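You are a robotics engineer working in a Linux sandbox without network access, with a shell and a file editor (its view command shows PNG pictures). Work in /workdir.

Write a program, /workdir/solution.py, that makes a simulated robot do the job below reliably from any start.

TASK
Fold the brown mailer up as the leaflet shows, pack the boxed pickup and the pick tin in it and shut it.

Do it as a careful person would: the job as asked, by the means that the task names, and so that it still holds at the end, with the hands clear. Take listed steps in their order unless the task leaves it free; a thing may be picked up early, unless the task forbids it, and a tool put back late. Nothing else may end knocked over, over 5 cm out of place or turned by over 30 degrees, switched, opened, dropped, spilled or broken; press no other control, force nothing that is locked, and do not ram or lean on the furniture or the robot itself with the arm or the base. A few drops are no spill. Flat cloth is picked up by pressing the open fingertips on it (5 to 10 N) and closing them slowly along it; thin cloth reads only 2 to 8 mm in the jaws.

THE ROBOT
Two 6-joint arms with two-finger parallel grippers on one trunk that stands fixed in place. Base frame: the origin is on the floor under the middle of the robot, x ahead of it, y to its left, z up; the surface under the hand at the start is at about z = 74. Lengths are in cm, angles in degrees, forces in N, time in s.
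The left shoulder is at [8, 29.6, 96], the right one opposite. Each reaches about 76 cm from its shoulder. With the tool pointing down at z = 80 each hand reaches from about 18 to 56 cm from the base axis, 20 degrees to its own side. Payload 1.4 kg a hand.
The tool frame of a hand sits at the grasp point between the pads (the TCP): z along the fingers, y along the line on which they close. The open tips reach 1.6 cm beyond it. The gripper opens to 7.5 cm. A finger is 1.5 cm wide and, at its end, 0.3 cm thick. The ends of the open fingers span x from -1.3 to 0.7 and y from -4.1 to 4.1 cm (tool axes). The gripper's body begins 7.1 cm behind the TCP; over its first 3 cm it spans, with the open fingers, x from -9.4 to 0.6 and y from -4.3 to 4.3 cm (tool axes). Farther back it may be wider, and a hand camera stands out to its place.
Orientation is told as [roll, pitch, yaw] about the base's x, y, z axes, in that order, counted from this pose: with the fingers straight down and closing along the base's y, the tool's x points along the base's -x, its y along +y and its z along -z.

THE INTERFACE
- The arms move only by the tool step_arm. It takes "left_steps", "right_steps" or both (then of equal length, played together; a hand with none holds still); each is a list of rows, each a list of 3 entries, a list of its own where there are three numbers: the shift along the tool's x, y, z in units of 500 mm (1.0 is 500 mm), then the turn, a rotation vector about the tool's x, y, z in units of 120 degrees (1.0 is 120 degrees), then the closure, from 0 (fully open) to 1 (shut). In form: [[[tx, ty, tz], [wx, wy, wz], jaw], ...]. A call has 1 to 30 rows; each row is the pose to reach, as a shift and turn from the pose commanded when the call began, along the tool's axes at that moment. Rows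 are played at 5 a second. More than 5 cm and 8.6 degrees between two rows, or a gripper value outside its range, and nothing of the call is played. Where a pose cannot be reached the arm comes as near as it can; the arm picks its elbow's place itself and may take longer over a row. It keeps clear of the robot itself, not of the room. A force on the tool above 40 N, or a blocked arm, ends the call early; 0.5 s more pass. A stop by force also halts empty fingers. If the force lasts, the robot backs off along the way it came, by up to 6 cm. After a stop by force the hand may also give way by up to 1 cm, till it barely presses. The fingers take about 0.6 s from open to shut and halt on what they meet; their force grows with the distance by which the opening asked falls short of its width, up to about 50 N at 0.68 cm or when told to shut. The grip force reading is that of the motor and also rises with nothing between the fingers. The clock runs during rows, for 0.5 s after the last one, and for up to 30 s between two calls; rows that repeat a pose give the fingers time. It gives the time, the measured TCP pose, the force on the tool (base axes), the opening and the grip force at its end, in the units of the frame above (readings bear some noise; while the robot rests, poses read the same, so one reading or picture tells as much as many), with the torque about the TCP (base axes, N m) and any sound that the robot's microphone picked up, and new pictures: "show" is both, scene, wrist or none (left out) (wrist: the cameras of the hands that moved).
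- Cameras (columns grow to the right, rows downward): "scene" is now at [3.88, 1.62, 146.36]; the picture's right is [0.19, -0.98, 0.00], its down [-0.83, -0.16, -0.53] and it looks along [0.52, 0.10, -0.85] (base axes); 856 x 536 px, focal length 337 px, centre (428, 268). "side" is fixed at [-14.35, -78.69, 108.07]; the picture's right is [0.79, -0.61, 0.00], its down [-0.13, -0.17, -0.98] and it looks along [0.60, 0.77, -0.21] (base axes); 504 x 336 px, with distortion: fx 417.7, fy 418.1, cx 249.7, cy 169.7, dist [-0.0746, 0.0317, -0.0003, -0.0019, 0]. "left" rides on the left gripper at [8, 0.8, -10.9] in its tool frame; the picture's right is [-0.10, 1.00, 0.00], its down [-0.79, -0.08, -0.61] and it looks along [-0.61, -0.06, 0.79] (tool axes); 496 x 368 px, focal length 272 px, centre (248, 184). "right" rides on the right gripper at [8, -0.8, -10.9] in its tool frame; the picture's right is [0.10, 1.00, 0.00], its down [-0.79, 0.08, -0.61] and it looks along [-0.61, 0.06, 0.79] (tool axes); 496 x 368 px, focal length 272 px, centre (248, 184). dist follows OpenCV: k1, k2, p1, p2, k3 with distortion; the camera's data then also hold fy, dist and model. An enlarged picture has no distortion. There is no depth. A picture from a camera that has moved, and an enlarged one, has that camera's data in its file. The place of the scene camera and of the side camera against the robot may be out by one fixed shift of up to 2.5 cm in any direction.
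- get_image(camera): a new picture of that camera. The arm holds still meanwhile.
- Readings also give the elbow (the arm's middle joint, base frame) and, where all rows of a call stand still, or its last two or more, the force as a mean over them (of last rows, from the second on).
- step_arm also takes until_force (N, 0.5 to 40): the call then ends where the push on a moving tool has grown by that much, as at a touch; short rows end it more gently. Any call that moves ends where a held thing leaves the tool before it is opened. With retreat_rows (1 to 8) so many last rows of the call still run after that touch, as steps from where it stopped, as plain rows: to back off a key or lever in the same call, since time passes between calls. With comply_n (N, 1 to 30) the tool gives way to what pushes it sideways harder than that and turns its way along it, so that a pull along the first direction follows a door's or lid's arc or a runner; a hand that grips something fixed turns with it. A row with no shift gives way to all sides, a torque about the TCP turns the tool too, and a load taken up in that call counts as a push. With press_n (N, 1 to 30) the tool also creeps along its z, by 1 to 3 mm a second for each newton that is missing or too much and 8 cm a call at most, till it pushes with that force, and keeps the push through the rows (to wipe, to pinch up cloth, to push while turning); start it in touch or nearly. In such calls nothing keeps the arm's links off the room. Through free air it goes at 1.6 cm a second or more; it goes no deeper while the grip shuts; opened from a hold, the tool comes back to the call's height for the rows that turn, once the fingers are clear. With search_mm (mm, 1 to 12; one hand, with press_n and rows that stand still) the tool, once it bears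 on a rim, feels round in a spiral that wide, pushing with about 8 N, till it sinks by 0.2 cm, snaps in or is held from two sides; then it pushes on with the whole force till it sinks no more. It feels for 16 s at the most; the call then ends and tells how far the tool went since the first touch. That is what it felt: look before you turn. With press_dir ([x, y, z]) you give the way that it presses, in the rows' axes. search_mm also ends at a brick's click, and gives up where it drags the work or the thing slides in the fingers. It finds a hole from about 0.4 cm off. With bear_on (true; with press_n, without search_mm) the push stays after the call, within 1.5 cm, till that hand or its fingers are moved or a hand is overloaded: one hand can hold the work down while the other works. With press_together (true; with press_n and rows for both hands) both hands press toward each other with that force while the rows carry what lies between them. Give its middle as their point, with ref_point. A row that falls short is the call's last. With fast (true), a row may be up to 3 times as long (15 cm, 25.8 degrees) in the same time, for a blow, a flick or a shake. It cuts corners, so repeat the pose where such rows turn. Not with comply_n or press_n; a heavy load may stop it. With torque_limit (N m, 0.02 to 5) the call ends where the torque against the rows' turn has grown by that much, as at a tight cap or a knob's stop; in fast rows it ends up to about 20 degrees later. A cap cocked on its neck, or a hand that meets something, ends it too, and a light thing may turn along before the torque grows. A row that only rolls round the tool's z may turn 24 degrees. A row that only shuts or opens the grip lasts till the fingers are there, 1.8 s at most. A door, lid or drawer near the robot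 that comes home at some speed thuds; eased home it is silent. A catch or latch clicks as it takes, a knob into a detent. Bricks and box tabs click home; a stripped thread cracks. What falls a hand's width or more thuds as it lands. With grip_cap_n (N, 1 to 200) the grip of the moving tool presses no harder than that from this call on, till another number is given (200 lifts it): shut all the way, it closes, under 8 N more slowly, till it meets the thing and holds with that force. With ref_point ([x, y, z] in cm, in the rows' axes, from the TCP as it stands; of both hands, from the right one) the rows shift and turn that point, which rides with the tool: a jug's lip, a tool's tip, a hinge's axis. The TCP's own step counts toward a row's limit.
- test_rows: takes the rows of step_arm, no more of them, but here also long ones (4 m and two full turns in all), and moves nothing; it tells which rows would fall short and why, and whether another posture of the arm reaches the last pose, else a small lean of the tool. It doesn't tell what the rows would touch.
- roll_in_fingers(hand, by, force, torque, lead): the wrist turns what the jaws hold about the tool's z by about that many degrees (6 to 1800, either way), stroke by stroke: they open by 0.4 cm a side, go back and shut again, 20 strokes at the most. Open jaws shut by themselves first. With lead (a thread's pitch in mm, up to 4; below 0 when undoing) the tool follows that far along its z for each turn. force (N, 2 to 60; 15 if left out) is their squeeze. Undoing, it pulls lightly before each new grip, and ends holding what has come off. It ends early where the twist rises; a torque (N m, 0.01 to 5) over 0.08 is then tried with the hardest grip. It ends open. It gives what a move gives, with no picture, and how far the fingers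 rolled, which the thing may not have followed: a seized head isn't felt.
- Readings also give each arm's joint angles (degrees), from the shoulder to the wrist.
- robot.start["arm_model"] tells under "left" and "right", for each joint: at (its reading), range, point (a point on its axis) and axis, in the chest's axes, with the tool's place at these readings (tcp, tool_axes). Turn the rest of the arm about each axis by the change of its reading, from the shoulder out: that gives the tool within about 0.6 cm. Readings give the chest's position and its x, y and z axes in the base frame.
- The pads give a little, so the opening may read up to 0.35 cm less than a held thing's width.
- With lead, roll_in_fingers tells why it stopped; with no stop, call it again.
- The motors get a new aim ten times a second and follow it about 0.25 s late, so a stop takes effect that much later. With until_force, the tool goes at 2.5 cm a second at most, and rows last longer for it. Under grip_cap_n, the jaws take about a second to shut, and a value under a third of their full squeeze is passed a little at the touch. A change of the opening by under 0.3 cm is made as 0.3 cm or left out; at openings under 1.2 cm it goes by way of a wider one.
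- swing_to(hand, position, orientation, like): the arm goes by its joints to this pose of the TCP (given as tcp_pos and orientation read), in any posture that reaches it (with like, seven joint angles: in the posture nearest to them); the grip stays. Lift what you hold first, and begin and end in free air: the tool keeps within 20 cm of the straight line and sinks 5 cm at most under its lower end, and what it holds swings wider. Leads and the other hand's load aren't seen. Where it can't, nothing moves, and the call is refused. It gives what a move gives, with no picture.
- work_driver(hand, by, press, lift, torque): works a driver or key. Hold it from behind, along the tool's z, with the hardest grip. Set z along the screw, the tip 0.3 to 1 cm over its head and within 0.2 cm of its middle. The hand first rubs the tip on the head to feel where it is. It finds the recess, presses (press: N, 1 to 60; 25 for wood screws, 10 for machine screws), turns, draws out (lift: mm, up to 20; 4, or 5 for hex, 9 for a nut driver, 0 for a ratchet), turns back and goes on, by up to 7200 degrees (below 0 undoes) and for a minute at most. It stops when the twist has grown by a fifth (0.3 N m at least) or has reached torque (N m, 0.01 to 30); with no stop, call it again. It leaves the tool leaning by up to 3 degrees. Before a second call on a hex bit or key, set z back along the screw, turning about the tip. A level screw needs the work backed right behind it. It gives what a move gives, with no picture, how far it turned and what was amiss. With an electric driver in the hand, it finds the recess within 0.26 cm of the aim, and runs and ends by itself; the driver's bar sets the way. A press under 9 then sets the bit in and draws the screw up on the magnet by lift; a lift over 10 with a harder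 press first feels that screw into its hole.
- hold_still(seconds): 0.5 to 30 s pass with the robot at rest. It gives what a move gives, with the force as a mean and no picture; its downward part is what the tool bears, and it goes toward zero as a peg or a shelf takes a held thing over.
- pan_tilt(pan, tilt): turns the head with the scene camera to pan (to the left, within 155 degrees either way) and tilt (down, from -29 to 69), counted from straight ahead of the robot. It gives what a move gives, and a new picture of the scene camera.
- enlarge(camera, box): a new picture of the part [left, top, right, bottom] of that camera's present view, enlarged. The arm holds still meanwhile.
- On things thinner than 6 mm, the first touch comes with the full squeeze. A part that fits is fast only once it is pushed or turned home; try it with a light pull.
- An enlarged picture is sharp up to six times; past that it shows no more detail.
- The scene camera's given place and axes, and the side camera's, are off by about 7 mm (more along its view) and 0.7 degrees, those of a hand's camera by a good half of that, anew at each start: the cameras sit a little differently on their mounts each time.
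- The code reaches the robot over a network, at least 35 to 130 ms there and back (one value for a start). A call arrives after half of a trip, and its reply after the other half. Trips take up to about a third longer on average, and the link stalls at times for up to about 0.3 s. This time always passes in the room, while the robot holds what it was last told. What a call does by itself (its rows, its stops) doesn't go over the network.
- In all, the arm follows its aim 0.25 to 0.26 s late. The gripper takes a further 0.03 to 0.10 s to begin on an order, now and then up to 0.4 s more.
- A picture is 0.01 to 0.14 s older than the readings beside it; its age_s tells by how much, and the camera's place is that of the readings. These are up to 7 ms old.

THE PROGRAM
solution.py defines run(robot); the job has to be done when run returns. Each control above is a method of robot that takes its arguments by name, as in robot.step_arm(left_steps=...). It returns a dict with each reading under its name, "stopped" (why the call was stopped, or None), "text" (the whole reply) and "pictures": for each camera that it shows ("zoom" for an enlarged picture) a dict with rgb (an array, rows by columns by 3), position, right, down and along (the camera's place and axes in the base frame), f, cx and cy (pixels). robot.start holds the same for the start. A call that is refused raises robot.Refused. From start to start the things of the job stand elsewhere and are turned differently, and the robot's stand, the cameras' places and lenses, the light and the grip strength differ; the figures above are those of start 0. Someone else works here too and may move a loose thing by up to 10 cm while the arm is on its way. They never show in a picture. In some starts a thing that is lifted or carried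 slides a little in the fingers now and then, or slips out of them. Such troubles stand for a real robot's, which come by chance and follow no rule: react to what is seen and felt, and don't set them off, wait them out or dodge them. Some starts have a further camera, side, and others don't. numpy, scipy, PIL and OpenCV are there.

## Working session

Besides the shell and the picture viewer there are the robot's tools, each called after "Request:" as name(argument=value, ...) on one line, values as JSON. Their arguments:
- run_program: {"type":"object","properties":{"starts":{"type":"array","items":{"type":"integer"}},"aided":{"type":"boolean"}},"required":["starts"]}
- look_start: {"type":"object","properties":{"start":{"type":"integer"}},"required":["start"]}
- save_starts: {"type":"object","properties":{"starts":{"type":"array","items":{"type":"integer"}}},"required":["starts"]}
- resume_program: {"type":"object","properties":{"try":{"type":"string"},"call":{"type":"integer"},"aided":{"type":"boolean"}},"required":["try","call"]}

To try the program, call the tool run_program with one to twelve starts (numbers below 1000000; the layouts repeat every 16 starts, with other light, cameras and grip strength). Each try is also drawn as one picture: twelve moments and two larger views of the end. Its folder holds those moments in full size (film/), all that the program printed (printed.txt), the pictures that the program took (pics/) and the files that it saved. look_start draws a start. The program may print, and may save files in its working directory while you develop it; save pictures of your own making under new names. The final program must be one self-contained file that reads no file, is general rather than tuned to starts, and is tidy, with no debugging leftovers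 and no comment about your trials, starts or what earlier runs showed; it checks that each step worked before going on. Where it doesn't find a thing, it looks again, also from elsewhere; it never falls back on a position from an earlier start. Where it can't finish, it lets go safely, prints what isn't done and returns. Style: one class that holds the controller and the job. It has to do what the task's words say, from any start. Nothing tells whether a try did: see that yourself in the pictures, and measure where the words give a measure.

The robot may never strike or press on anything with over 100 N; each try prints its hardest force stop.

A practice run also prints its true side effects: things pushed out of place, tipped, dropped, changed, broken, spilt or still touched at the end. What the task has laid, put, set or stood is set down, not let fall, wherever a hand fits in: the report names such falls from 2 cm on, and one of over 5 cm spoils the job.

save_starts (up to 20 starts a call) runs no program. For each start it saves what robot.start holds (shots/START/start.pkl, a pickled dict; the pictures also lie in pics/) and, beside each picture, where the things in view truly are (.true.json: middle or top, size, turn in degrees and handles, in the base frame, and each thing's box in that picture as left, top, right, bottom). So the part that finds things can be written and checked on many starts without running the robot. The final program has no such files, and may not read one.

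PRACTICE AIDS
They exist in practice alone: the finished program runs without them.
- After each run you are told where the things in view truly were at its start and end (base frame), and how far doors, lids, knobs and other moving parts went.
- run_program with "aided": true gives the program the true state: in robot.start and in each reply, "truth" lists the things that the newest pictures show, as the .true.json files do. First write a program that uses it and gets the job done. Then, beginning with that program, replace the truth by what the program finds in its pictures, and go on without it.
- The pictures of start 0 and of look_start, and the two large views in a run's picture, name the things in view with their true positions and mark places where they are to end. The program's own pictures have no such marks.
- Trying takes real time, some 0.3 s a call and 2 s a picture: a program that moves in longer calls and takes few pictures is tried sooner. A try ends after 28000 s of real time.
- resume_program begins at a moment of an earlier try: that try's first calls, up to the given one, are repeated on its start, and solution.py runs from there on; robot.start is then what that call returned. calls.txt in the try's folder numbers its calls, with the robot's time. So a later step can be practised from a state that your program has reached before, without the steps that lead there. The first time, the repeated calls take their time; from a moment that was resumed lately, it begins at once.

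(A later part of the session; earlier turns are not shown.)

```bash
cd /workdir && cat src/40_fold.py
```

```text
    # ------------------------------------------------------------------ folding

    def angle(self, panel):
        return self.state[BLANK][2 + INDEX[panel]]

    def place_of(self, panel, angles=()):
        """A panel's rotation and shift in the mailer's frame, with some creases set anew."""
        blank = np.r_[0, 0, 0, self.state[BLANK][3:]]
        for name, value in dict(angles).items():
            blank[2 + INDEX[name]] = value
        turns, shifts = shape_of(blank)
        return turns[INDEX[panel]], shifts[INDEX[panel]] - TABLE * UP

    def hold_down(self, hand, spot, axes, gap=0.0, force=16, height=11, brace=0):
        """Press fingertips on flat card; brace is how hard they also pull it toward the front."""
        touch = vec(*spot, CARD + clearance(axes, gap) - 0.2)
        self.go(hand, self.at((*spot, height), axes, gap, 4.5), self.at(touch + 1.5 * UP, axes, gap),
                self.at(touch, axes, gap, 0.7), self.at(touch, axes, gap, 0.5, (0, -brace, -force)))
        self.glance()

    def lift_off(self, hand, height=11):
        point, axes = self.tip(hand)
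        return [self.at(point + UP * 1.5, axes, self.gap[hand], 1), self.at((*point[:2], max(height, point[2] + 2)), axes, self.gap[hand])]

    def by_flap(self, flap, reach, height, side, speed, inward=0, down=0):
        """A waypoint for the shut fingers' leading corner, reach outward of a flap's crease."""
        crease, outward, lean = flap
        axes = lean(side)
        return self.at(crease + (reach + 0.3) * outward + (height + clearance(axes, 0)) * UP, axes, 0, speed,
                       -inward * outward - down * UP)

    def pry_up(self, hand, flap, length, force=9, last=40):
        """Push on a flat flap's edge and raise it by friction, so that its crease sets a little."""
        self.go(hand, self.by_flap(flap, length + 0.7, 1.5, -5, 3), self.by_flap(flap, length + 0.7, -0.1, -5, 0.5, 0, 11),
                self.by_flap(flap, length - 0.4, -0.1, -5, 0.7, force, 11), self.by_flap(flap, length - 0.4, -0.1, -5, 0.25, force, 3))
        path = [self.by_flap(flap, (length - 0.4) * cos(angle), (length - 0.4) * sin(angle), -5, 0.4,
                             force * cos(angle), force * sin(angle) - 3) for angle in np.linspace(0, last, 5)[1:]]
        self.go(hand, *path, *path[-1:] * 3)
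        self.go(hand, self.by_flap(flap, length + 1.5, length * sin(last), 10, 1))

    def riding(self, panel, point, axes, angles):
        """The pose in the mailer's frame of something that is fixed to a panel, told in flat coordinates."""
        turned, shift = self.place_of(panel, angles)
        return turned @ point + shift, turned @ axes

    def behind_lid(self, hand, angle, tilt=0, aside=7, speed=1.5, radius=6.2):
        """A waypoint for the shut fingers behind the lid, with the back wall at angle and the floor
        tilted up about the front crease. The lid's own crease gives a little."""
        lean = angle + tilt
        axes = grip(hand, 90, np.interp(lean, (0, 30, 90, 140), (10, 7, 2, -5)), np.interp(lean, (45, 75, 110, 140, 150), (78, 65, 45, 33, 22)))
        lid = angle + np.interp(radius, (0, 6.2), (0, min(8, 0.3 * lean)))
        point = vec(hand * aside, 11.28 + 6.9 * cos(angle) + radius * cos(lid) + 0.4 * sin(lid),
                    6.9 * sin(angle) + radius * sin(lid) - 0.4 * cos(lid))
        point = turn([tilt, 0, 0]) @ point + (0, -5.64, CARD / 2)
        return self.at(point, axes, 0, speed)

    def roll_up(self, flap, length, first, last, push=3):
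        """Waypoints that raise a flap's lifted edge by friction and then push on its face."""
        crease, outward, lean = flap
        path = []
        for angle in np.linspace(first, last, 10):
            axes = lean(np.interp(angle, (25, 80), (8, 30)))
            along = cos(angle) * outward + sin(angle) * UP
            onward = cos(angle) * UP - sin(angle) * outward
            by_edge = length * along + min(1.6, length * sin(angle) - 0.5) * axes[:, 2] + 0.7 * axes[:, 1] * np.sign(axes[:, 1] @ outward)
            by_face = (length - 1.3) * along - 0.5 * onward
            point = by_edge + (by_face - by_edge) * np.interp(angle, (60, 90), (0, 1))
            force = 2.5 * onward - np.interp(angle, (10, 70), (push, 0)) * along
            path.append(self.at(crease + point + CARD / 2 * UP, axes, 0, 0.8, force))
        return path

    def behind_ear(self, hand, wall, angle, radius=3.9, speed=1.0, push=2.0):
        """A waypoint for the shut fingers on the outer face of a standing wall's ear. They push low and rise,
        or the wall would lean in and dig the ear into the side."""
        toward = 1 if wall == 'front' else -1
        along, onward = vec(hand * cos(angle), toward * sin(angle), 0), vec(-hand * sin(angle), toward * cos(angle), 0)
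        lean = 90 - self.angle(wall)
        height = max(1.2, 1.5 + radius * sin(min(angle, 90)) * sin(max(lean, 10)))
        point = vec(9 * hand, -toward * (5.64 + height * sin(lean)), height) + radius * along - 0.6 * onward
        if wall == 'back':
            axes = grip(hand, 90, np.interp(angle, (20, 75, 130), (5, 28, 42)), np.interp(angle, (75, 130), (60, 50)))
        else:
            axes = grip(hand, 180, 40, np.interp(angle, (30, 110), (-18, 0)))
        return self.at(point, axes, 0, speed, push * onward)

    def rolling(self, hand, outer, top, inner, radius, lean, gap):
        """A waypoint with the inner fingertip on a side's inner wall, when its creases stand at these angles."""
        def toward(angle):
            return vec(hand * cos(angle), 0, sin(angle))

        onward = toward(outer + top + inner + 90)
        point = (vec(9.33 * hand, 1.9, CARD / 2) + 6.9 * toward(outer) + 0.69 * toward(outer + top)
                 + radius * toward(outer + top + inner) - 0.25 * onward + gap / 2 * toward(-lean))
        push = np.interp(top + inner, (40, 60, 145, 165), (0, 2, 2, 0))
        return self.at(point, grip(hand, 90, np.interp(outer, (6, 60), (15, 44)), lean), gap, 1, push * onward)

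    def on_ear(self, hand, wall, angle, gap, above=0.0, speed=1.0):
        ear, toward = (wall + ' ear', hand), 1 if wall == 'back' else -1
        point, _ = self.riding(ear, vec(12 * hand, 9.8 * toward, 0), np.eye(3), {wall: angle, ear: 88})
        return self.at(point + above * UP, grip(hand, 90, angle - 40 if wall == 'back' else 114 - max(angle, 76), 0), gap, speed)

    def square_wall(self, hand, wall):
        """Take a wall by its ear, stand it up until the ear meets the floor, and ease it back a little.
        Leaning out, it would raise its ears against a side's top; leaning in, it would stand under that."""
        first = self.angle(wall)
        self.go(hand, self.on_ear(hand, wall, first, 3.5, 7, 4), self.on_ear(hand, wall, first, 3.5, 0, 1.5))
        self.shut(hand, self.on_ear(hand, wall, first, 0), 30)
        self.go(hand, *[self.on_ear(hand, wall, angle, 0, 0, 0.6) for angle in np.linspace(first, 97, 4)[1:]])
        (point, axes), outward = self.tip(hand), 1 if wall == 'front' else -1
        crease, asked, eased = vec(0, -5.64 * outward, CARD / 2), 0, 0
        while eased < 3.4 and asked < 11:
            asked += 4.2 - eased
            swing = turn([outward * asked, 0, 0])
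            self.go(hand, self.at(crease + swing @ (point - crease), swing @ axes, 0, 0.3))
            eased = outward * turn_of(self.tip(hand)[1] @ axes.T)[0]
        self.go(hand, *[self.at(*self.tip(hand), 3.5)] * 3, self.on_ear(hand, wall, 87, 3.5, 7, 2))
        self.expect({wall: 87})

    def astride(self, hand, height, gap, force=0, speed=0.6, lean=0):
        """A waypoint with the fingers on both faces of a side and the palm over its top."""
        point = (hand * (9.5 - max(gap, 1) / 2 - 4 * sin(min(lean, 0))), 1.9, height)
        return self.at(point, grip(hand, 90, 44, lean), gap, speed, -force * UP)._replace(part=PALM)

    def press_tabs(self, hand):
        """Close a rolled side. Its tabs drag on the floor, so the hand rolls outward, which lifts the inner
        finger. Then the palm presses on its top, and the jaws draw the tabs over their slots, until they click."""
        before = self.clicks
        for height, gap, lean in ((2.7, 3.2, -6), (2.8, 2.6, -6), (2.9, 2.1, -3), (3, 1.6, 0), (3, 1.2, 3), (3, 0.75, 3)):
            self.go(hand, *[self.astride(hand, height, gap, lean=lean)] * 2, grip_cap_n=25)
        for gap, force in ((1.3, 3), (1.3, 12), (0.75, 12), (0.75, 18), (1.5, 22), (0.75, 22), (1.3, 26)):
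            if self.clicks == before:
                self.go(hand, *[self.astride(hand, 2.3, gap, force)] * 3, grip_cap_n=30)
        if self.clicks > before:
            self.locked.add(hand)
            self.go(hand, *[self.astride(hand, 2.3, 1.3, 18)] * 3)
        self.go(hand, self.astride(hand, 3, self.gap[hand], 0, 1.5))

    def reaching(self, hand, points, fin, back, side):
        """The least backward lean, from back on, at which a hand reaches these points of the mailer's frame."""
        origin, frame = self.frame()
        points = [origin + frame @ point for point in points]
        return next((lean for lean in range(back, 50, 3) if room(hand, points, frame @ grip(hand, fin, lean, side)) > 12), 50)

    def get_under_lid(self, hand):
        """Pry a wing up a little and slide the fingers under it."""
        back = self.reaching(-hand, [vec(0.5 * hand, 18.5, z) for z in (0, 8)], 90, 25, 15)
        self.hold_down(-hand, (0.5 * hand, 18.5), grip(-hand, 90, back, 15), height=8)
        back = self.reaching(hand, [vec(13 * hand, 18.7, z) for z in (0, 6)], 90, 18, -5)
        flap = (vec(8.2 * hand, 18.7, 0), vec(hand, 0, 0), lambda side: grip(hand, 90, back, side))
        self.go(hand, self.by_flap(flap, 7, 6, 0, 4.5))
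        for _ in range(3):
            self.pry_up(hand, flap, 5.85)
            if self.raised(hand, ('wing', hand), 12) > 6:
                break
        self.go(hand, self.by_flap(flap, 7, 1.5, 40, 2), self.by_flap(flap, 6.8, 0.1, 40, 0.7),
                self.by_flap(flap, 4.4, 0.1, 52, 0.7), self.by_flap(flap, 4.7, 0.1, 55, 0.7))
        self.go(-hand, *self.lift_off(-hand, 5))

    def raise_back(self, hand):
        """Tilt the floor against the held front wall, so that that crease sets too; then sweep the
        back wall over in two goes, for the holding hand has to get out of the lid's way."""
        self.get_under_lid(hand)
        self.expect({'back': 6})
        self.hold_down(-hand, (5 * hand, -8), grip(-hand, 180, 30, 15), height=5)
        tilting = [self.behind_lid(hand, min(10, tilt / 2), tilt, 9) for tilt in (8, 15, 22, 30, 38, 45)]
        self.go(hand, self.behind_lid(hand, 2, 5, 12.3, 1), self.behind_lid(hand, 3, 6, 9, 1), *tilting)
        self.wait(8)
        self.go(hand, *tilting[-2::-1])
        self.go(-hand, *self.lift_off(-hand, 7))
        self.expect({'front': 20, 'back': 10, 'lid': 3})
        self.hold_down(-hand, (4 * hand, -2), grip(-hand, 180, 28, -14), height=7)
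        self.go(hand, *[self.behind_lid(hand, angle, 0, 9) for angle in range(15, 101, 10)])
        self.wait(4)
        self.go(hand, *[self.behind_lid(hand, angle, 0, 9) for angle in (90, 75, 60, 48)])
        self.go(-hand, *self.lift_off(-hand, 7))
        self.expect({'back': 52})
        self.hold_down(-hand, (-18.5 * hand, 0), grip(-hand, 180, 38, 0), OPEN, 22, 7)
        sweep = [self.behind_lid(hand, angle, 0, np.interp(angle, (55, 100), (9, 6))) for angle in range(55, 146, 10)]
        self.go(hand, *sweep)
        self.wait(10)
        self.go(hand, *sweep[-2:1:-1], self.behind_lid(hand, 72, aside=17))
        self.move({each: self.lift_off(each) for each in NAME})
        self.expect({'back': 82, 'lid': 0})

    def crease_back(self, hand):
        """Press the back wall nearly flat, so that it will stay upright."""
        self.hold_down(-hand, (-18.5 * hand, 0), grip(-hand, 180, 38, 0), OPEN, 22, 9)
        first = self.angle('back') - 10
        self.expect({'back': 97, 'lid': 0, 'front': 18, **{('back ear', side): -35 for side in NAME}})
        self.go(hand, self.behind_lid(hand, first, aside=17.5, speed=4.5), self.behind_lid(hand, first, aside=6, speed=3),
                *[self.behind_lid(hand, angle, aside=6) for angle in (90, 100, 115)])
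        self.go(hand, *[self.behind_lid(hand, angle, 0, 6, 1, -5.9 / cos(angle) - 6.9)._replace(force=-force * UP)
                        for angle, force in ((122, 2), (130, 4), (140, 8), (148, 12), (155, 15))])
        self.wait(12)
        self.go(hand, *[self.behind_lid(hand, angle, 0, 6, 1, -0.7) for angle in (145, 130, 115, 100, 88)])
        self.go(hand, self.behind_lid(hand, 85, 0, 17.5, 3, 0))
        self.go(-hand, *self.lift_off(-hand))

    def by_wing(self, hand, angles, gap, above=0.0, speed=1.5):
        """A waypoint with the end of a wing between the jaws, for these angles of back wall, lid and wing."""
        axes = turn([-90, 0, 0]) @ grip(hand, 180, 30, 0)
        point, axes = self.riding(('wing', hand), vec(12.8 * hand, 18 + above, 0), axes, zip(('back', 'lid', ('wing', hand)), angles))
        return self.at(point, axes, gap, speed)

    def straighten_wing(self, hand):
        """Bend the pried wing back, or it would be in the way of the side; and stand the back wall up by it."""
        self.hold_down(-hand, (-18.5 * hand, 0), grip(-hand, 180, 38, 0), OPEN, 22, 9)
        first = self.angle('back'), self.angle('lid'), self.angle(('wing', hand))
        above = self.by_wing(hand, first, 5, 5)
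        self.go(hand, above._replace(point=above.point + (0, -6 * hand, 1), speed=4.5), above, self.by_wing(hand, first, 5))
        self.shut(hand, self.by_wing(hand, first, 0), 40)
        self.expect({'back': 80, 'lid': 0, ('wing', hand): 0, **{('back ear', side): -20 for side in NAME}})
        self.go(hand, *[self.by_wing(hand, angles, 0) for angles in ((108, 0, 5), (118, 0, -12), (118, 0, -24))])
        self.wait(3)
        self.go(hand, *[self.by_wing(hand, angles, 0) for angles in ((118, 0, -12), (105, 0, -2), (80, 0, -2))])
        self.go(hand, *[self.by_wing(hand, (80, 0, -2), 3)] * 3, self.at((18 * hand, 5, 14), grip(hand, 170, 30, 0), 3))
        self.go(-hand, *self.lift_off(-hand))

    def on_front(self, hand, angle, force=0):
        """A waypoint with the shut fingers on the front wall's outer face; they push as steeply as friction allows."""
        point = vec(2 * hand, -5.64 - 5.9 * cos(angle) - 0.4 * sin(angle), CARD / 2 + 5.9 * sin(angle) - 0.4 * cos(angle))
        axes = grip(hand, 180, 35, np.interp(angle, (110, 140), (-30, -39)))
        return self.at(point, axes, 0, 0.8, force * vec(0, sin(158 - angle), -cos(158 - angle)))

    def raise_front(self, hand):
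        """Raise the front wall and press it nearly flat. On the way, nudge its ear outward: the back wall's
        folding has bent that in a little, and it would jam on the side."""
        def push(*ways):
            to_holder = self.frame()[1] @ (-2 * hand, 0, 0)
            self.go(hand, *[way._replace(force=way.force + to_holder) for way in ways])

        def on_ear(depth, above=0.0, speed=1.0):
            point, _ = self.riding(('front ear', hand), vec(13 * hand, -9, 0.45 - depth), np.eye(3), {'front': 62, ('front ear', hand): 0})
            return self.at(point + above * UP, grip(hand, 180, 35, 0), 0, speed)

        self.hold_down(-hand, (-2.3 * hand, 2.6), grip(-hand, 180, 42, -9), 0, 24, brace=3)
        flap = (vec(2 * hand, -5.64, 0), vec(0, -1, 0), lambda side: grip(hand, 180, 33, -side))
        before = self.by_flap(flap, 7.5, 9, 5, 4.5), self.by_flap(flap, 7.5, 1.0, 5, 1.5)
        if self.angle('front') < 55:
            self.go(hand, *before)
            push(*self.roll_up(flap, 6.81, min(self.angle('front'), 19) + 3, 100), self.on_front(hand, 112, 3))
            self.go(hand, *[self.on_front(hand, angle) for angle in (95, 75, 55)], before[0]._replace(speed=2))
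            self.expect({'front': 62})
            self.glance()
        if self.angle('front') < 72:
            self.go(hand, on_ear(-1, 6, 3), on_ear(-1), on_ear(0.9, 0, 0.5), on_ear(-1), on_ear(-1, 6, 3))
        self.go(hand, before[0], self.by_flap(flap, 7.5, 3, 5, 1.5))
        push(*self.roll_up(flap, 6.81, 42, 100), self.on_front(hand, 115, 4))
        self.expect({'front': 110, **{('front ear', side): 0 for side in NAME}})
        self.glance()
        for angle, force in ((124, 5), (132, 7), (141, 11), (146, 13), (150, 14), (155, 15)):
            if self.force(hand) < 24:
                push(self.on_front(hand, angle, force))
        self.wait(12)
        self.go(hand, *[self.on_front(hand, angle) for angle in (145, 135, 120, 105, 90, 80)])
        for each in (hand, -hand):
            self.go(each, *self.lift_off(each))
        self.expect({'front': 90, **{('front ear', side): -30 for side in NAME}})

    def fold_ears(self, hand):
        self.hold_down(-hand, (-4 * hand, -1), grip(-hand, 180, 20, 0), 0, 20, 13)
        for wall in ('back', 'front'):
            ear = (wall + ' ear', hand)
            if self.angle(ear) > EAR_IN:
                continue
            first = min(self.angle(ear), 0) - 24
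            self.unsure.add(ear)
            outside = self.behind_ear(hand, wall, first + 3, 7, 3, 0)
            self.go(hand, outside._replace(point=outside.point + (0, -3 * hand, 9), speed=4.5), outside,
                    self.behind_ear(hand, wall, first, push=0), *[self.behind_ear(hand, wall, angle) for angle in np.linspace(first + 25, 155, 12)])
            self.wait(6)
            back = [self.behind_ear(hand, wall, angle, push=0) for angle in (140, 120, 100, 80, 65)]
            self.go(hand, *back, back[-1]._replace(point=back[-1].point + (0, -7 * hand, 5), speed=3))
            self.expect({ear: 88})
        for each in (hand, -hand):
            self.go(each, *self.lift_off(each, 13))

    def fold_side(self, hand):
        """Go under a side's end, stand its outer wall up, roll the inner wall over the ears and lock it."""
        def flap(y):
            return vec(16.3 * hand, y, 0), vec(hand, 0, 0), lambda side: grip(hand, 90, 15, side)

        parts = [(part, hand) for part in ('outer', 'top', 'inner')]
        self.hold_down(-hand, (-4.5 * hand, -2.5), grip(-hand, 90, 17, 10), 0, 20, 13)
        self.go(hand, self.by_flap(flap(0), 8, 9, 0, 4.5))
        for _ in range(3 if sum(map(self.angle, parts)) < 25 else 0):
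            self.pry_up(hand, flap(0), 7.28, 9, 52)
            if self.raised(hand, parts[2], 14) > 6:
                break
        if not self.locked and self.angle(parts[0]) < 25:
            for wall in ('front', 'back'):
                self.square_wall(hand, wall)
        self.expect(dict(zip(parts, (50, 50, 45))), 30)
        self.go(hand, *[self.by_flap(flap(1.9), *way) for way in ((8.5, 9, 20, 4.5), (8.5, 1.5, 40, 2), (8.2, 0.1, 40, 0.7), (5.5, 0.1, 48, 0.7))],
                *[self.rolling(hand, *stage) for stage in ROLL], grip_cap_n=200)
        for _ in range(2):
            if hand not in self.locked:
                self.press_tabs(hand)
        if hand in self.locked:
            self.go(hand, self.astride(hand, 3, 1, 0, 1.5)._replace(gap=3), self.astride(hand, 11, 1, 0, 2)._replace(gap=3))
            self.expect({'front': 89, 'back': 89, **dict(zip(parts, (90, 86, 94)))}, 1)
        else:
            self.go(hand, *[self.rolling(hand, *stage) for stage in ROLL[:4:-1]], grip_cap_n=200)
        self.go(-hand, *self.lift_off(-hand))
```

```bash
cd /workdir && cat src/20_fit.py src/25_find.py src/27_look.py
```

```text
    # ------------------------------------------------------------------ seeing

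    def view_of(self, picture, hand=None):
        """A picture with its camera as told; hand names the arm that carries the camera."""
        logs = np.log(cv2.GaussianBlur(picture['rgb'].astype(np.float32) + 6, (0, 0), 0.7))
        told = vec(*picture['position']), np.stack([picture[k] for k in ('right', 'down', 'along')], 1)
        view = {'rgb': picture['rgb'], 'logs': logs, 'f': picture['f'], 'centre': vec(picture['cx'], picture['cy']),
                'told': told, 'hand': hand, 'read': hand and self.read_pose(hand)}
        view['eye'], view['axes'] = self.camera_of(view, self.state)
        return view

    @staticmethod
    def camera_of(view, state):
        eye, axes = view['told']
        if view['hand'] is None:
            return eye + state[SCENE][:3], turn(state[SCENE][3:]) @ axes
        errors, (position, tool_axes) = state[ARM[view['hand']]], view['read']
        true_position, true_axes = true_pose(view['hand'], position, tool_axes, errors)
        return (true_position + true_axes @ ((eye - position) @ tool_axes + errors[18:21]),
                true_axes @ turn(errors[21:24]) @ tool_axes.T @ axes)

    def wrist_view(self, hand):
        return self.view_of(self.call('get_image', camera=NAME[hand])['pictures'][NAME[hand]], hand)

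    def scene_view(self, points=None):
        """The scene camera's picture, enlarged round points if there are any."""
        if points is None:
            self.scene = self.call('get_image', camera='scene')['pictures']['scene']
            return self.view_of(self.scene)
        pixels = project(self.view_of(self.scene), points)
        size = vec(*self.scene['rgb'].shape[1::-1])
        half = size / 2 * np.clip((np.ptp(pixels, axis=0) / size).max() * 1.15, 1 / 6, 1)
        middle = np.clip((pixels.min(0) + pixels.max(0)) / 2, half, size - half)
        box = [int(v) for v in np.r_[middle - half, middle + half]]
        return self.view_of(self.call('enlarge', camera='scene', box=box)['pictures']['zoom'])

    def corners(self):
        return np.vstack(self.outlines(self.state[BLANK]))

    @staticmethod
    def visible_edges(view, shape):
        """The edge points that a view should show: panel, point, pixel, outward normal in the picture,
        and whether more card lies beyond them."""
        turns, shifts = shape[0][EDGE_OWNER], shape[1][EDGE_OWNER]
        points = np.einsum('nij,nj->ni', turns, EDGE_POINT) + shifts
        outward, faces = np.einsum('nij,nj->ni', turns, EDGE_NORMAL), turns[:, :, 2]
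        distance = np.linalg.norm(points - view['eye'], axis=1)
        sight = unit(points - view['eye'])
        across = unit(np.cross(sight, np.cross(faces, outward)))
        across *= np.sign((across * outward).sum(1))[:, None]
        points = points + faces * np.sign((across * faces).sum(1))[:, None] * CARD / 2
        pixels = project(view, points)
        normals = unit(project(view, points + 0.01 * across) - pixels)
        along = unit(project(view, points + 0.01 * np.cross(faces, outward)) - pixels)
        normals = unit(normals - along * (normals * along).sum(1)[:, None])
        inside, _ = panel_hits(shape, view['eye'], points - 0.45 * across)
        beyond, reach = panel_hits(shape, view['eye'], points + 0.3 * across)
        behind = (reach - 1) * distance
        parallel = np.abs((shape[0][beyond, :, 2] * faces).sum(1)) > 0.9
        hidden = (beyond >= 0) & ((behind < -0.6) | (parallel & (behind < 1.0)))
        size = view['rgb'].shape[1::-1]
        keep = ((inside == EDGE_OWNER) & ~hidden & ((pixels > 2) & (pixels < vec(*size) - 2)).all(1)
                & ((points - view['eye']) @ view['axes'][:, 2] > 3))
        return EDGE_OWNER[keep], points[keep], pixels[keep], normals[keep], beyond[keep] >= 0

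    @staticmethod
    def edge_strength(view, pixels, normals, on_card, reach):
        """How much the picture looks like a card's edge at offsets along each normal."""
        offsets = np.arange(-reach - 4, reach + 4.1, 0.5)
        strip = sample(view['logs'], pixels[:, None] + offsets[None, :, None] * normals[:, None])
        blue, brown, light = strip[..., 2], strip[..., 0] - strip[..., 2], strip[..., 0]
        lit = (light[:, :-16] > 4.25) & (light[:, 16:] > 4.25)
        on_table = np.where(brown[:, :-16] - brown[:, 16:] > 0.22, blue[:, 10:-6] - blue[:, 6:-10], 0)
        shaded = np.where(np.minimum(brown[:, :-16], brown[:, 16:]) > 0.45, np.abs(light[:, 10:-6] - light[:, 6:-10]), 0)
        return offsets[8:-8], np.nan_to_num(np.where(on_card[:, None], shaded, on_table) * lit)

    def edge_equations(self, view, blank, reach):
        """For each edge point found: its miss in pixels, and the miss's derivatives by the camera's
        shift and turn and by the blank's numbers. Also which points were to be seen and found."""
        shape = shape_of(blank)
        owners, points, pixels, normals, on_card = self.visible_edges(view, shape)
        if not len(owners):
            return np.zeros(0), np.zeros((0, 6 + len(blank))), on_card, on_card
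        offsets, strength = self.edge_strength(view, pixels, normals, on_card, reach)
        best = (strength * np.exp(-0.5 * (offsets / reach) ** 2)).argmax(1)
        rows, peak = np.arange(len(best)), np.clip(best, 1, len(offsets) - 2)
        before, top, after = strength[rows, peak - 1], strength[rows, peak], strength[rows, peak + 1]
        found = (best == peak) & (top > np.where(on_card, 0.07, 0.1))
        miss = offsets[peak] + 0.25 * np.clip((before - after) / np.minimum(before - 2 * top + after, -1e-6), -2, 2)
        local = (points - view['eye']) @ view['axes']
        slope = np.c_[normals, -(normals * local[:, :2]).sum(1) / local[:, 2]] * view['f'] / local[:, 2:] @ view['axes'].T
        hinges = np.einsum('nij,nj->ni', shape[0], CREASE) + shape[1]
        axes = np.einsum('nij,nj->ni', shape[0], CREASE_AXIS)
        axes[0] = UP
        by_angle = (np.cross(points[:, None] - hinges, slope[:, None]) * axes).sum(2) * CARRIED_BY[owners]
        by_camera = np.c_[-slope, -np.radians(np.cross(points - view['eye'], slope))]
        return miss[found], np.c_[by_camera, slope[:, :2], np.radians(by_angle)][found], on_card, found

    def fit(self, view, reaches=(12, 8, 5, 3, 3)):
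        """Fit the blank's edges to a view and, if they match, update the whole estimate by it.
        Returns the share of the edges against the table that matched."""
        eye, axes = self.camera_of(view, self.state)
        blank = self.state[BLANK].copy()
        link = np.zeros((6 + len(blank), len(self.state)))
        link[6:, BLANK] = np.eye(len(blank))
        for i in range(len(self.state))[ARM.get(view['hand'], SCENE)]:
            nudged = self.camera_of(view, self.state + 0.01 * (np.arange(len(self.state)) == i))
            link[:6, i] = np.r_[nudged[0] - eye, turn_of(nudged[1] @ axes.T)] / 0.01
        play = np.r_[[0.12] * 3, [0.25] * 3] if view['hand'] else np.full(6, 0.02)
        prior = link @ self.doubt @ link.T + np.diag(np.r_[play, np.full(len(blank), 0.02)] ** 2)
        prior_weight, change = np.linalg.inv(prior), np.zeros(len(prior))
        for reach in reaches:
            view['eye'], view['axes'] = eye + change[:3], turn(change[3:6]) @ axes
            miss, slopes, on_card, found = self.edge_equations(view, blank + change[6:], reach)
            noise = max(reach / 6, 0.6) * np.where(on_card[found], 2.5, 1)
            step = np.zeros_like(change)
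            for _ in range(4):
                weights = 0.15 / (noise ** 2 + (miss - slopes @ step) ** 2)
                weight = prior_weight + slopes.T @ (weights[:, None] * slopes)
                step = np.linalg.solve(weight, slopes.T @ (weights * miss) - prior_weight @ change)
            change += step
        view['eye'], view['axes'] = eye + change[:3], turn(change[3:6]) @ axes
        matched = (~on_card[found] & (np.abs(miss - slopes @ step) < 1.5)).sum()
        share = matched / max((~on_card).sum(), 1)
        view['surprise'] = change @ prior_weight @ change
        if matched < 30 or share < 0.2 or view['surprise'] > 90:
            view['eye'], view['axes'] = eye, axes
            return 0.0
        gain = self.doubt @ link.T @ prior_weight
        self.state += gain @ change
        self.doubt -= gain @ (prior - np.linalg.inv(weight)) @ gain.T
        return share

    def loosen(self, entries, spreads):
        """Forget what was known of these entries of the estimate, beyond their values."""
        self.doubt[entries, :] = self.doubt[:, entries] = 0
        self.doubt[entries, entries] = np.square(spreads)

    def fit_fingertips(self, view):
        """Learn a camera's mount from where its open fingertips lie in a view."""
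        hand, entries = view['hand'], np.arange(len(self.state))[ARM[view['hand']]][18:]
        position, axes = view['read']
        eye, camera = (view['told'][0] - position) @ axes, axes.T @ view['told'][1]
        tips = vec([0.5, -self.width(hand) / 2 - 0.15, 1.63], [0.5, self.width(hand) / 2 + 0.15, 1.63])

        def expected(mount):
            return project(dict(view, eye=eye + mount[:3], axes=turn(mount[3:]) @ camera), tips).ravel()

        seen = []
        for u, v in expected(np.zeros(6)).reshape(2, 2).astype(int):
            patch = view['rgb'][v - 28:v + 28, u - 28:u + 28].max(2).astype(np.float32)
            patch = cv2.resize(patch, None, fx=4, fy=4, interpolation=cv2.INTER_CUBIC)
            dark, light = np.percentile(patch, [3, 70])
            labels = cv2.connectedComponents((patch < 0.6 * dark + 0.4 * light).astype(np.uint8))[1]
            rows, columns = np.where(labels == np.bincount(labels[-1][labels[-1] > 0], minlength=2).argmax())
            if light < 100 or not len(rows) or rows.min() < 4 or np.ptp(columns[rows < rows.min() + 8]) > 32:
                return False
            seen += [(columns[rows < rows.min() + 8].mean() + 0.5) / 4 + u - 28, rows.min() / 4 + v - 28]
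        miss = seen - expected(self.state[entries])
        link = np.zeros((4, len(self.state)))
        link[:, entries] = np.stack([expected(self.state[entries] + step) - expected(self.state[entries])
                                     for step in 0.01 * np.eye(6)], 1) / 0.01
        weight = np.linalg.inv(link @ self.doubt @ link.T + 0.7 ** 2 * np.eye(4))
        if miss @ weight @ miss > 25:
            return False
        gain = self.doubt @ link.T @ weight
        self.state += gain @ miss
        self.doubt -= gain @ link @ self.doubt
        return True

    # ------------------------------------------------------------------ finding

    @staticmethod
    def colours(view):
        """Masks of a view by colour, which is counted from the table's: table, card and each hand's item."""
        near = sample(view['logs'], project(view, MAP[50:130:2, 50:250:2])).reshape(-1, 3)
        near = near[np.isfinite(near[:, 2])] if np.isfinite(near[:, 2]).sum() > 20 else view['logs'].reshape(-1, 3)
        low, high = np.percentile(near[:, 2], [70, 90])
        red, green, blue = np.moveaxis(view['logs'] - np.median(near[(near[:, 2] >= low) & (near[:, 2] <= high)], 0), 2, 0)
        return {'table': (np.abs(red - blue) < 0.16) & (green > -0.6),
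                'card': (red - blue > np.interp(green, (-2.4, -1.4, -0.7), (1.2, 0.55, 0.22))) & (red - green < 0.3 + 0.3 * (red - blue)),
                'black': (green < -1.6) & (red - green < 0.05),
                RIGHT: red - green > 0.35 + 0.35 * np.maximum(red - blue, 0.4), LEFT: (red - green < -0.2) & (green < -0.4)}

    @staticmethod
    def on_map(view, mask):
        return np.nan_to_num(sample(mask.astype(np.float32), project(view, MAP)))

    @staticmethod
    def outlines(blank):
        return [outline @ axes.T + shift for outline, axes, shift in zip(OUTLINE, *shape_of(blank))]

    def silhouette(self, view, blank):
        """The cells of the map that the mailer hides from a camera."""
        return filled([cells_of(unproject(view, project(view, points), 0)) for points in self.outlines(blank)])

    def find_mailer(self, view, twists, reach):
        """The place, within reach of the present one, where the mailer's silhouette suits a view
        best, and how well (1 at the most)."""
        colours = self.colours(view)
        seen = self.on_map(view, colours['card']) - self.on_map(view, colours['table'])
        margin, best = int(reach / CELL), (-np.inf, None)
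        seen = np.pad(seen, margin)
        for twist in twists:
            blank = self.state[BLANK].copy()
            blank[2] += twist
            away = distance_to(self.silhouette(view, blank))
            inside, around = (away < 0) & (away > -4), (away > 0) & (away < 3)
            scores = cv2.matchTemplate(seen, (inside / inside.sum() - around / around.sum()).astype(np.float32) / 2, cv2.TM_CCORR)
            shift = (vec(*np.unravel_index(scores.argmax(), scores.shape)) - margin) * CELL
            if scores.max() > best[0]:
                best = scores.max(), vec(*blank[:2] + shift, wrap(blank[2]))
        return best[1], best[0]

    def map_table(self, view):
        """Learn how far each cell lies inside the table's edge and from whatever stands on the table."""
        colours = self.colours(view)
        arms = np.zeros(view['rgb'].shape[:2], np.uint8)
        for hand in NAME:
            position, axes = self.read_pose(hand)
            elbow = vec(*self.reading[NAME[hand] + '_elbow'])
            for point in (*np.linspace(shoulder(hand), elbow, 8), *np.linspace(elbow, position - axes @ WRIST_TO_TCP, 8)):
                depth = max((point - view['eye']) @ view['axes'][:, 2], 10)
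                cv2.circle(arms, project(view, point).astype(int).tolist(), int(8 * view['f'] / depth), 1, -1)
        bare = distance_to(self.on_map(view, colours['table'] & (arms == 0)) > 0.5) < -0.6
        table = filled([np.vstack([part for part in patches(bare) if len(part) * CELL ** 2 > 150])])
        self.support = 0.6 - distance_to(table)
        drawn = ((self.on_map(view, colours['card']) > 0.5) & (self.support > 3)
                 & (distance_to(self.silhouette(view, self.state[BLANK])) > 3))
        drawings = [part for part in patches(drawn) if len(part) * CELL ** 2 > 15]
        self.clearing = distance_to(filled(drawings)) - 3.5

    @staticmethod
    def item_corners(item, place):
        """The points that bound an item's coloured part when it lies at place = (x, y, yaw, height)."""
        if item.length:
            points = [(x * item.length / 2, y * item.width / 2, z) for x in (1, -1) for y in (1, -1) for z in (0, item.height)]
        else:
            points = [(0.46 * item.width * cos(a), 0.46 * item.width * sin(a), item.height) for a in range(0, 360, 15)]
        return points @ turn([0, 0, place[2]]).T + (place[0], place[1], TABLE + place[3])

    def find_item(self, hand, view):
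        """Where a hand's item lies in a view, as (x, y, yaw, height); None if it isn't seen whole.
        From near by, its size in the picture tells how far the hand's height is off."""
        item, colours = ITEM[hand], self.colours(view)
        mask = cv2.morphologyEx((colours[hand] | colours['black'] & (hand == LEFT)).astype(np.uint8), cv2.MORPH_CLOSE, np.ones((5, 5)))
        directions = np.stack([cos(np.arange(0, 360, 10)), sin(np.arange(0, 360, 10))])
        for pixels in [part for part in patches(mask) if colours[hand][tuple(part.astype(int).T[::-1])].mean() > 0.3][:3]:
            middle = unproject(view, pixels.mean(0), 0.7 * item.height)
            scale = np.linalg.norm(middle - view['eye']) / view['f']

            def misses(place):
                expected = project(view, self.item_corners(item, place))
                beyond = ((expected @ directions).max(0) - (pixels @ directions).max(0) - 0.5) * scale
                if scale < 0.11:
                    return np.r_[beyond - item.rim, 0.02 * place[3]]
                return np.r_[beyond - np.clip(np.median(beyond), -0.1, 2 * scale), 10 * place[3]]

            best = min((least_squares(misses, (*middle[:2], yaw, 0), x_scale=(1, 1, 10, 1), loss='soft_l1', f_scale=0.1)
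                        for yaw in (0, 60, 120)), key=lambda result: result.cost)
            if np.abs(best.fun).mean() < 0.4 and abs(best.x[3]) < 3.5:
                return best.x
        return None

    def expect(self, angles, spread=8):
        """Take these creases to have come to these angles, more or less."""
        entries = [BLANK.start + 2 + INDEX[panel] for panel in angles]
        self.state[entries] = list(angles.values())
        self.loosen(entries, [spread] * len(entries))
        self.unsure |= set(angles)

    def mailer_view(self):
        corners = self.corners()
        return self.scene_view(np.vstack([corners - (4, 4, 0), corners + (4, 4, 0)]))

    def glance(self):
        """Check in mid step that the mailer lies where it lay, and note how it has crept."""
        view = self.mailer_view()
        if self.find_mailer(view, range(-30, 31, 5), 12)[1] > self.find_mailer(view, (-3, 0, 3), 2)[1] + 0.06:
            raise Upset('the mailer has moved')
        self.loosen(PLACE, (0.5, 0.5, 1.5))
        self.fit(view)

    def follow_mailer(self):
        """Find the mailer's place anew, farther afield if it isn't about where it was; returns the view that showed it."""
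        view = self.mailer_view()
        place, score = self.find_mailer(view, range(-30, 31, 3), 14)
        if score < 0.45 or np.linalg.norm((place - self.state[PLACE])[:2]) > 4:
            self.state[PLACE], _ = self.find_mailer(self.scene_view(), range(0, 360, 5), 20)
            view = self.mailer_view()
            place, _ = self.find_mailer(view, range(-9, 10, 3), 4)
        self.state[PLACE] = place
        self.loosen(PLACE, (0.7, 0.7, 2))
        return view

    def raised(self, hand, panel, angle):
        """How far a flap that a hand has just pried stays up."""
        self.expect({panel: angle})
        self.find_angles([self.wrist_view(hand), self.mailer_view()], [panel])
        return self.angle(panel)

    def study(self, view):
        """Add to a view what likeness() needs: at half size, the area that each pixel counts for the
        card (or against it, where the table shows); and the picture's slopes."""
        colours = self.colours(view)
        pixels = np.stack(np.mgrid[1:view['rgb'].shape[0]:2, 1:view['rgb'].shape[1]:2][::-1], -1)
        cells = cells_of(unproject(view, pixels, 0))
        plain = np.nan_to_num(np.minimum(sample(self.support, cells), sample(self.clearing, cells))) > 0
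        area = (2 * np.linalg.norm(self.frame()[0] - view['eye']) / view['f']) ** 2
        view['card'] = area * (1.0 * (colours['card'][1::2, 1::2] & plain) - colours['table'][1::2, 1::2])
        slopes = [cv2.Sobel(view['logs'][..., c], cv2.CV_32F, 1 - along, along) / 8 for c in (0, 2) for along in (0, 1)]
        known = cv2.blur((colours['card'] | colours['table']).astype(np.float32), (9, 9)) > 0.6
        view['slopes'] = np.where(known[..., None], np.stack(slopes, -1), np.nan).astype(np.float32)
        return view

    def likeness(self, views, blank):
        """How well a shape of the mailer explains the views, by its silhouette and its edges."""
        total, shape, outlines = 0.0, shape_of(blank), self.outlines(blank)
        offsets = np.arange(-3, 3.1)
        for view in views:
            total += view['card'][filled([project(view, points) / 2 for points in outlines], view['card'].shape)].sum()
            _, _, pixels, normals, _ = self.visible_edges(view, shape)
            if len(pixels):
                slopes = sample(view['slopes'], pixels[:, None] + offsets[:, None] * normals[:, None]).reshape(len(pixels), -1, 2, 2)
                across = np.linalg.norm((slopes * normals[:, None, None]).sum(3), axis=2)
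                total += 0.6 * np.nansum((np.minimum(across / 0.06, 1) * (1 - (offsets / 5) ** 2)).max(1) - 0.4)
        return total

    def find_angles(self, views, panels):
        """Try angles for these panels, and places for the whole; keep the likeliest and fit them closely."""
        views = [self.study(view) for view in views]
        blank, expected = self.state[BLANK].copy(), self.state[BLANK].copy()
        loose = sorted(2 + INDEX[panel] for panel in panels)

        def improve(entries, options):
            trials = np.tile(blank, (len(options) + 1, 1))
            trials[1:, entries] = options
            blank[:] = max(trials, key=lambda trial: self.likeness(views, trial) - np.sqrt(np.abs(trial - expected)[3:] + 4).sum())

        for side in NAME:
            entries = [2 + INDEX[part, side] for part in ('outer', 'top', 'inner')]
            if entries[0] in loose:
                improve(entries, [(outer, fold / 3, fold * 2 / 3) for outer in range(0, 91, 15) for fold in range(0, 160, 20)])
        for panel in sorted(panels, key=INDEX.get):
            improve([2 + INDEX[panel]], np.arange(-48 if panel in EARS else -6, 115, 6)[:, None])
        for step in (3, 1.5):
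            for i in (0, 1, 2, *loose):
                improve([i], blank[i] + vec(-2, -1, 1, 2)[:, None] * step * (0.1, 0.1, 0.3, 1)[min(i, 3)])
        self.state[BLANK] = blank
        self.loosen(BLANK.start + np.array(loose, int), [3] * len(loose))
        for view in views:
            self.fit(view)

    def look(self):
        """Park the hands and measure the mailer's place and all its creases."""
        self.park()
        view = self.follow_mailer()
        if self.angle('back') > 5:
            self.unsure |= {'front', 'back', 'lid'}
        self.unsure -= {(part, hand) for part in ('outer', 'top', 'inner') for hand in self.locked}
        self.find_angles([view, *(self.wrist_view(hand) for hand in NAME)], self.unsure)
        self.unsure = set()
```

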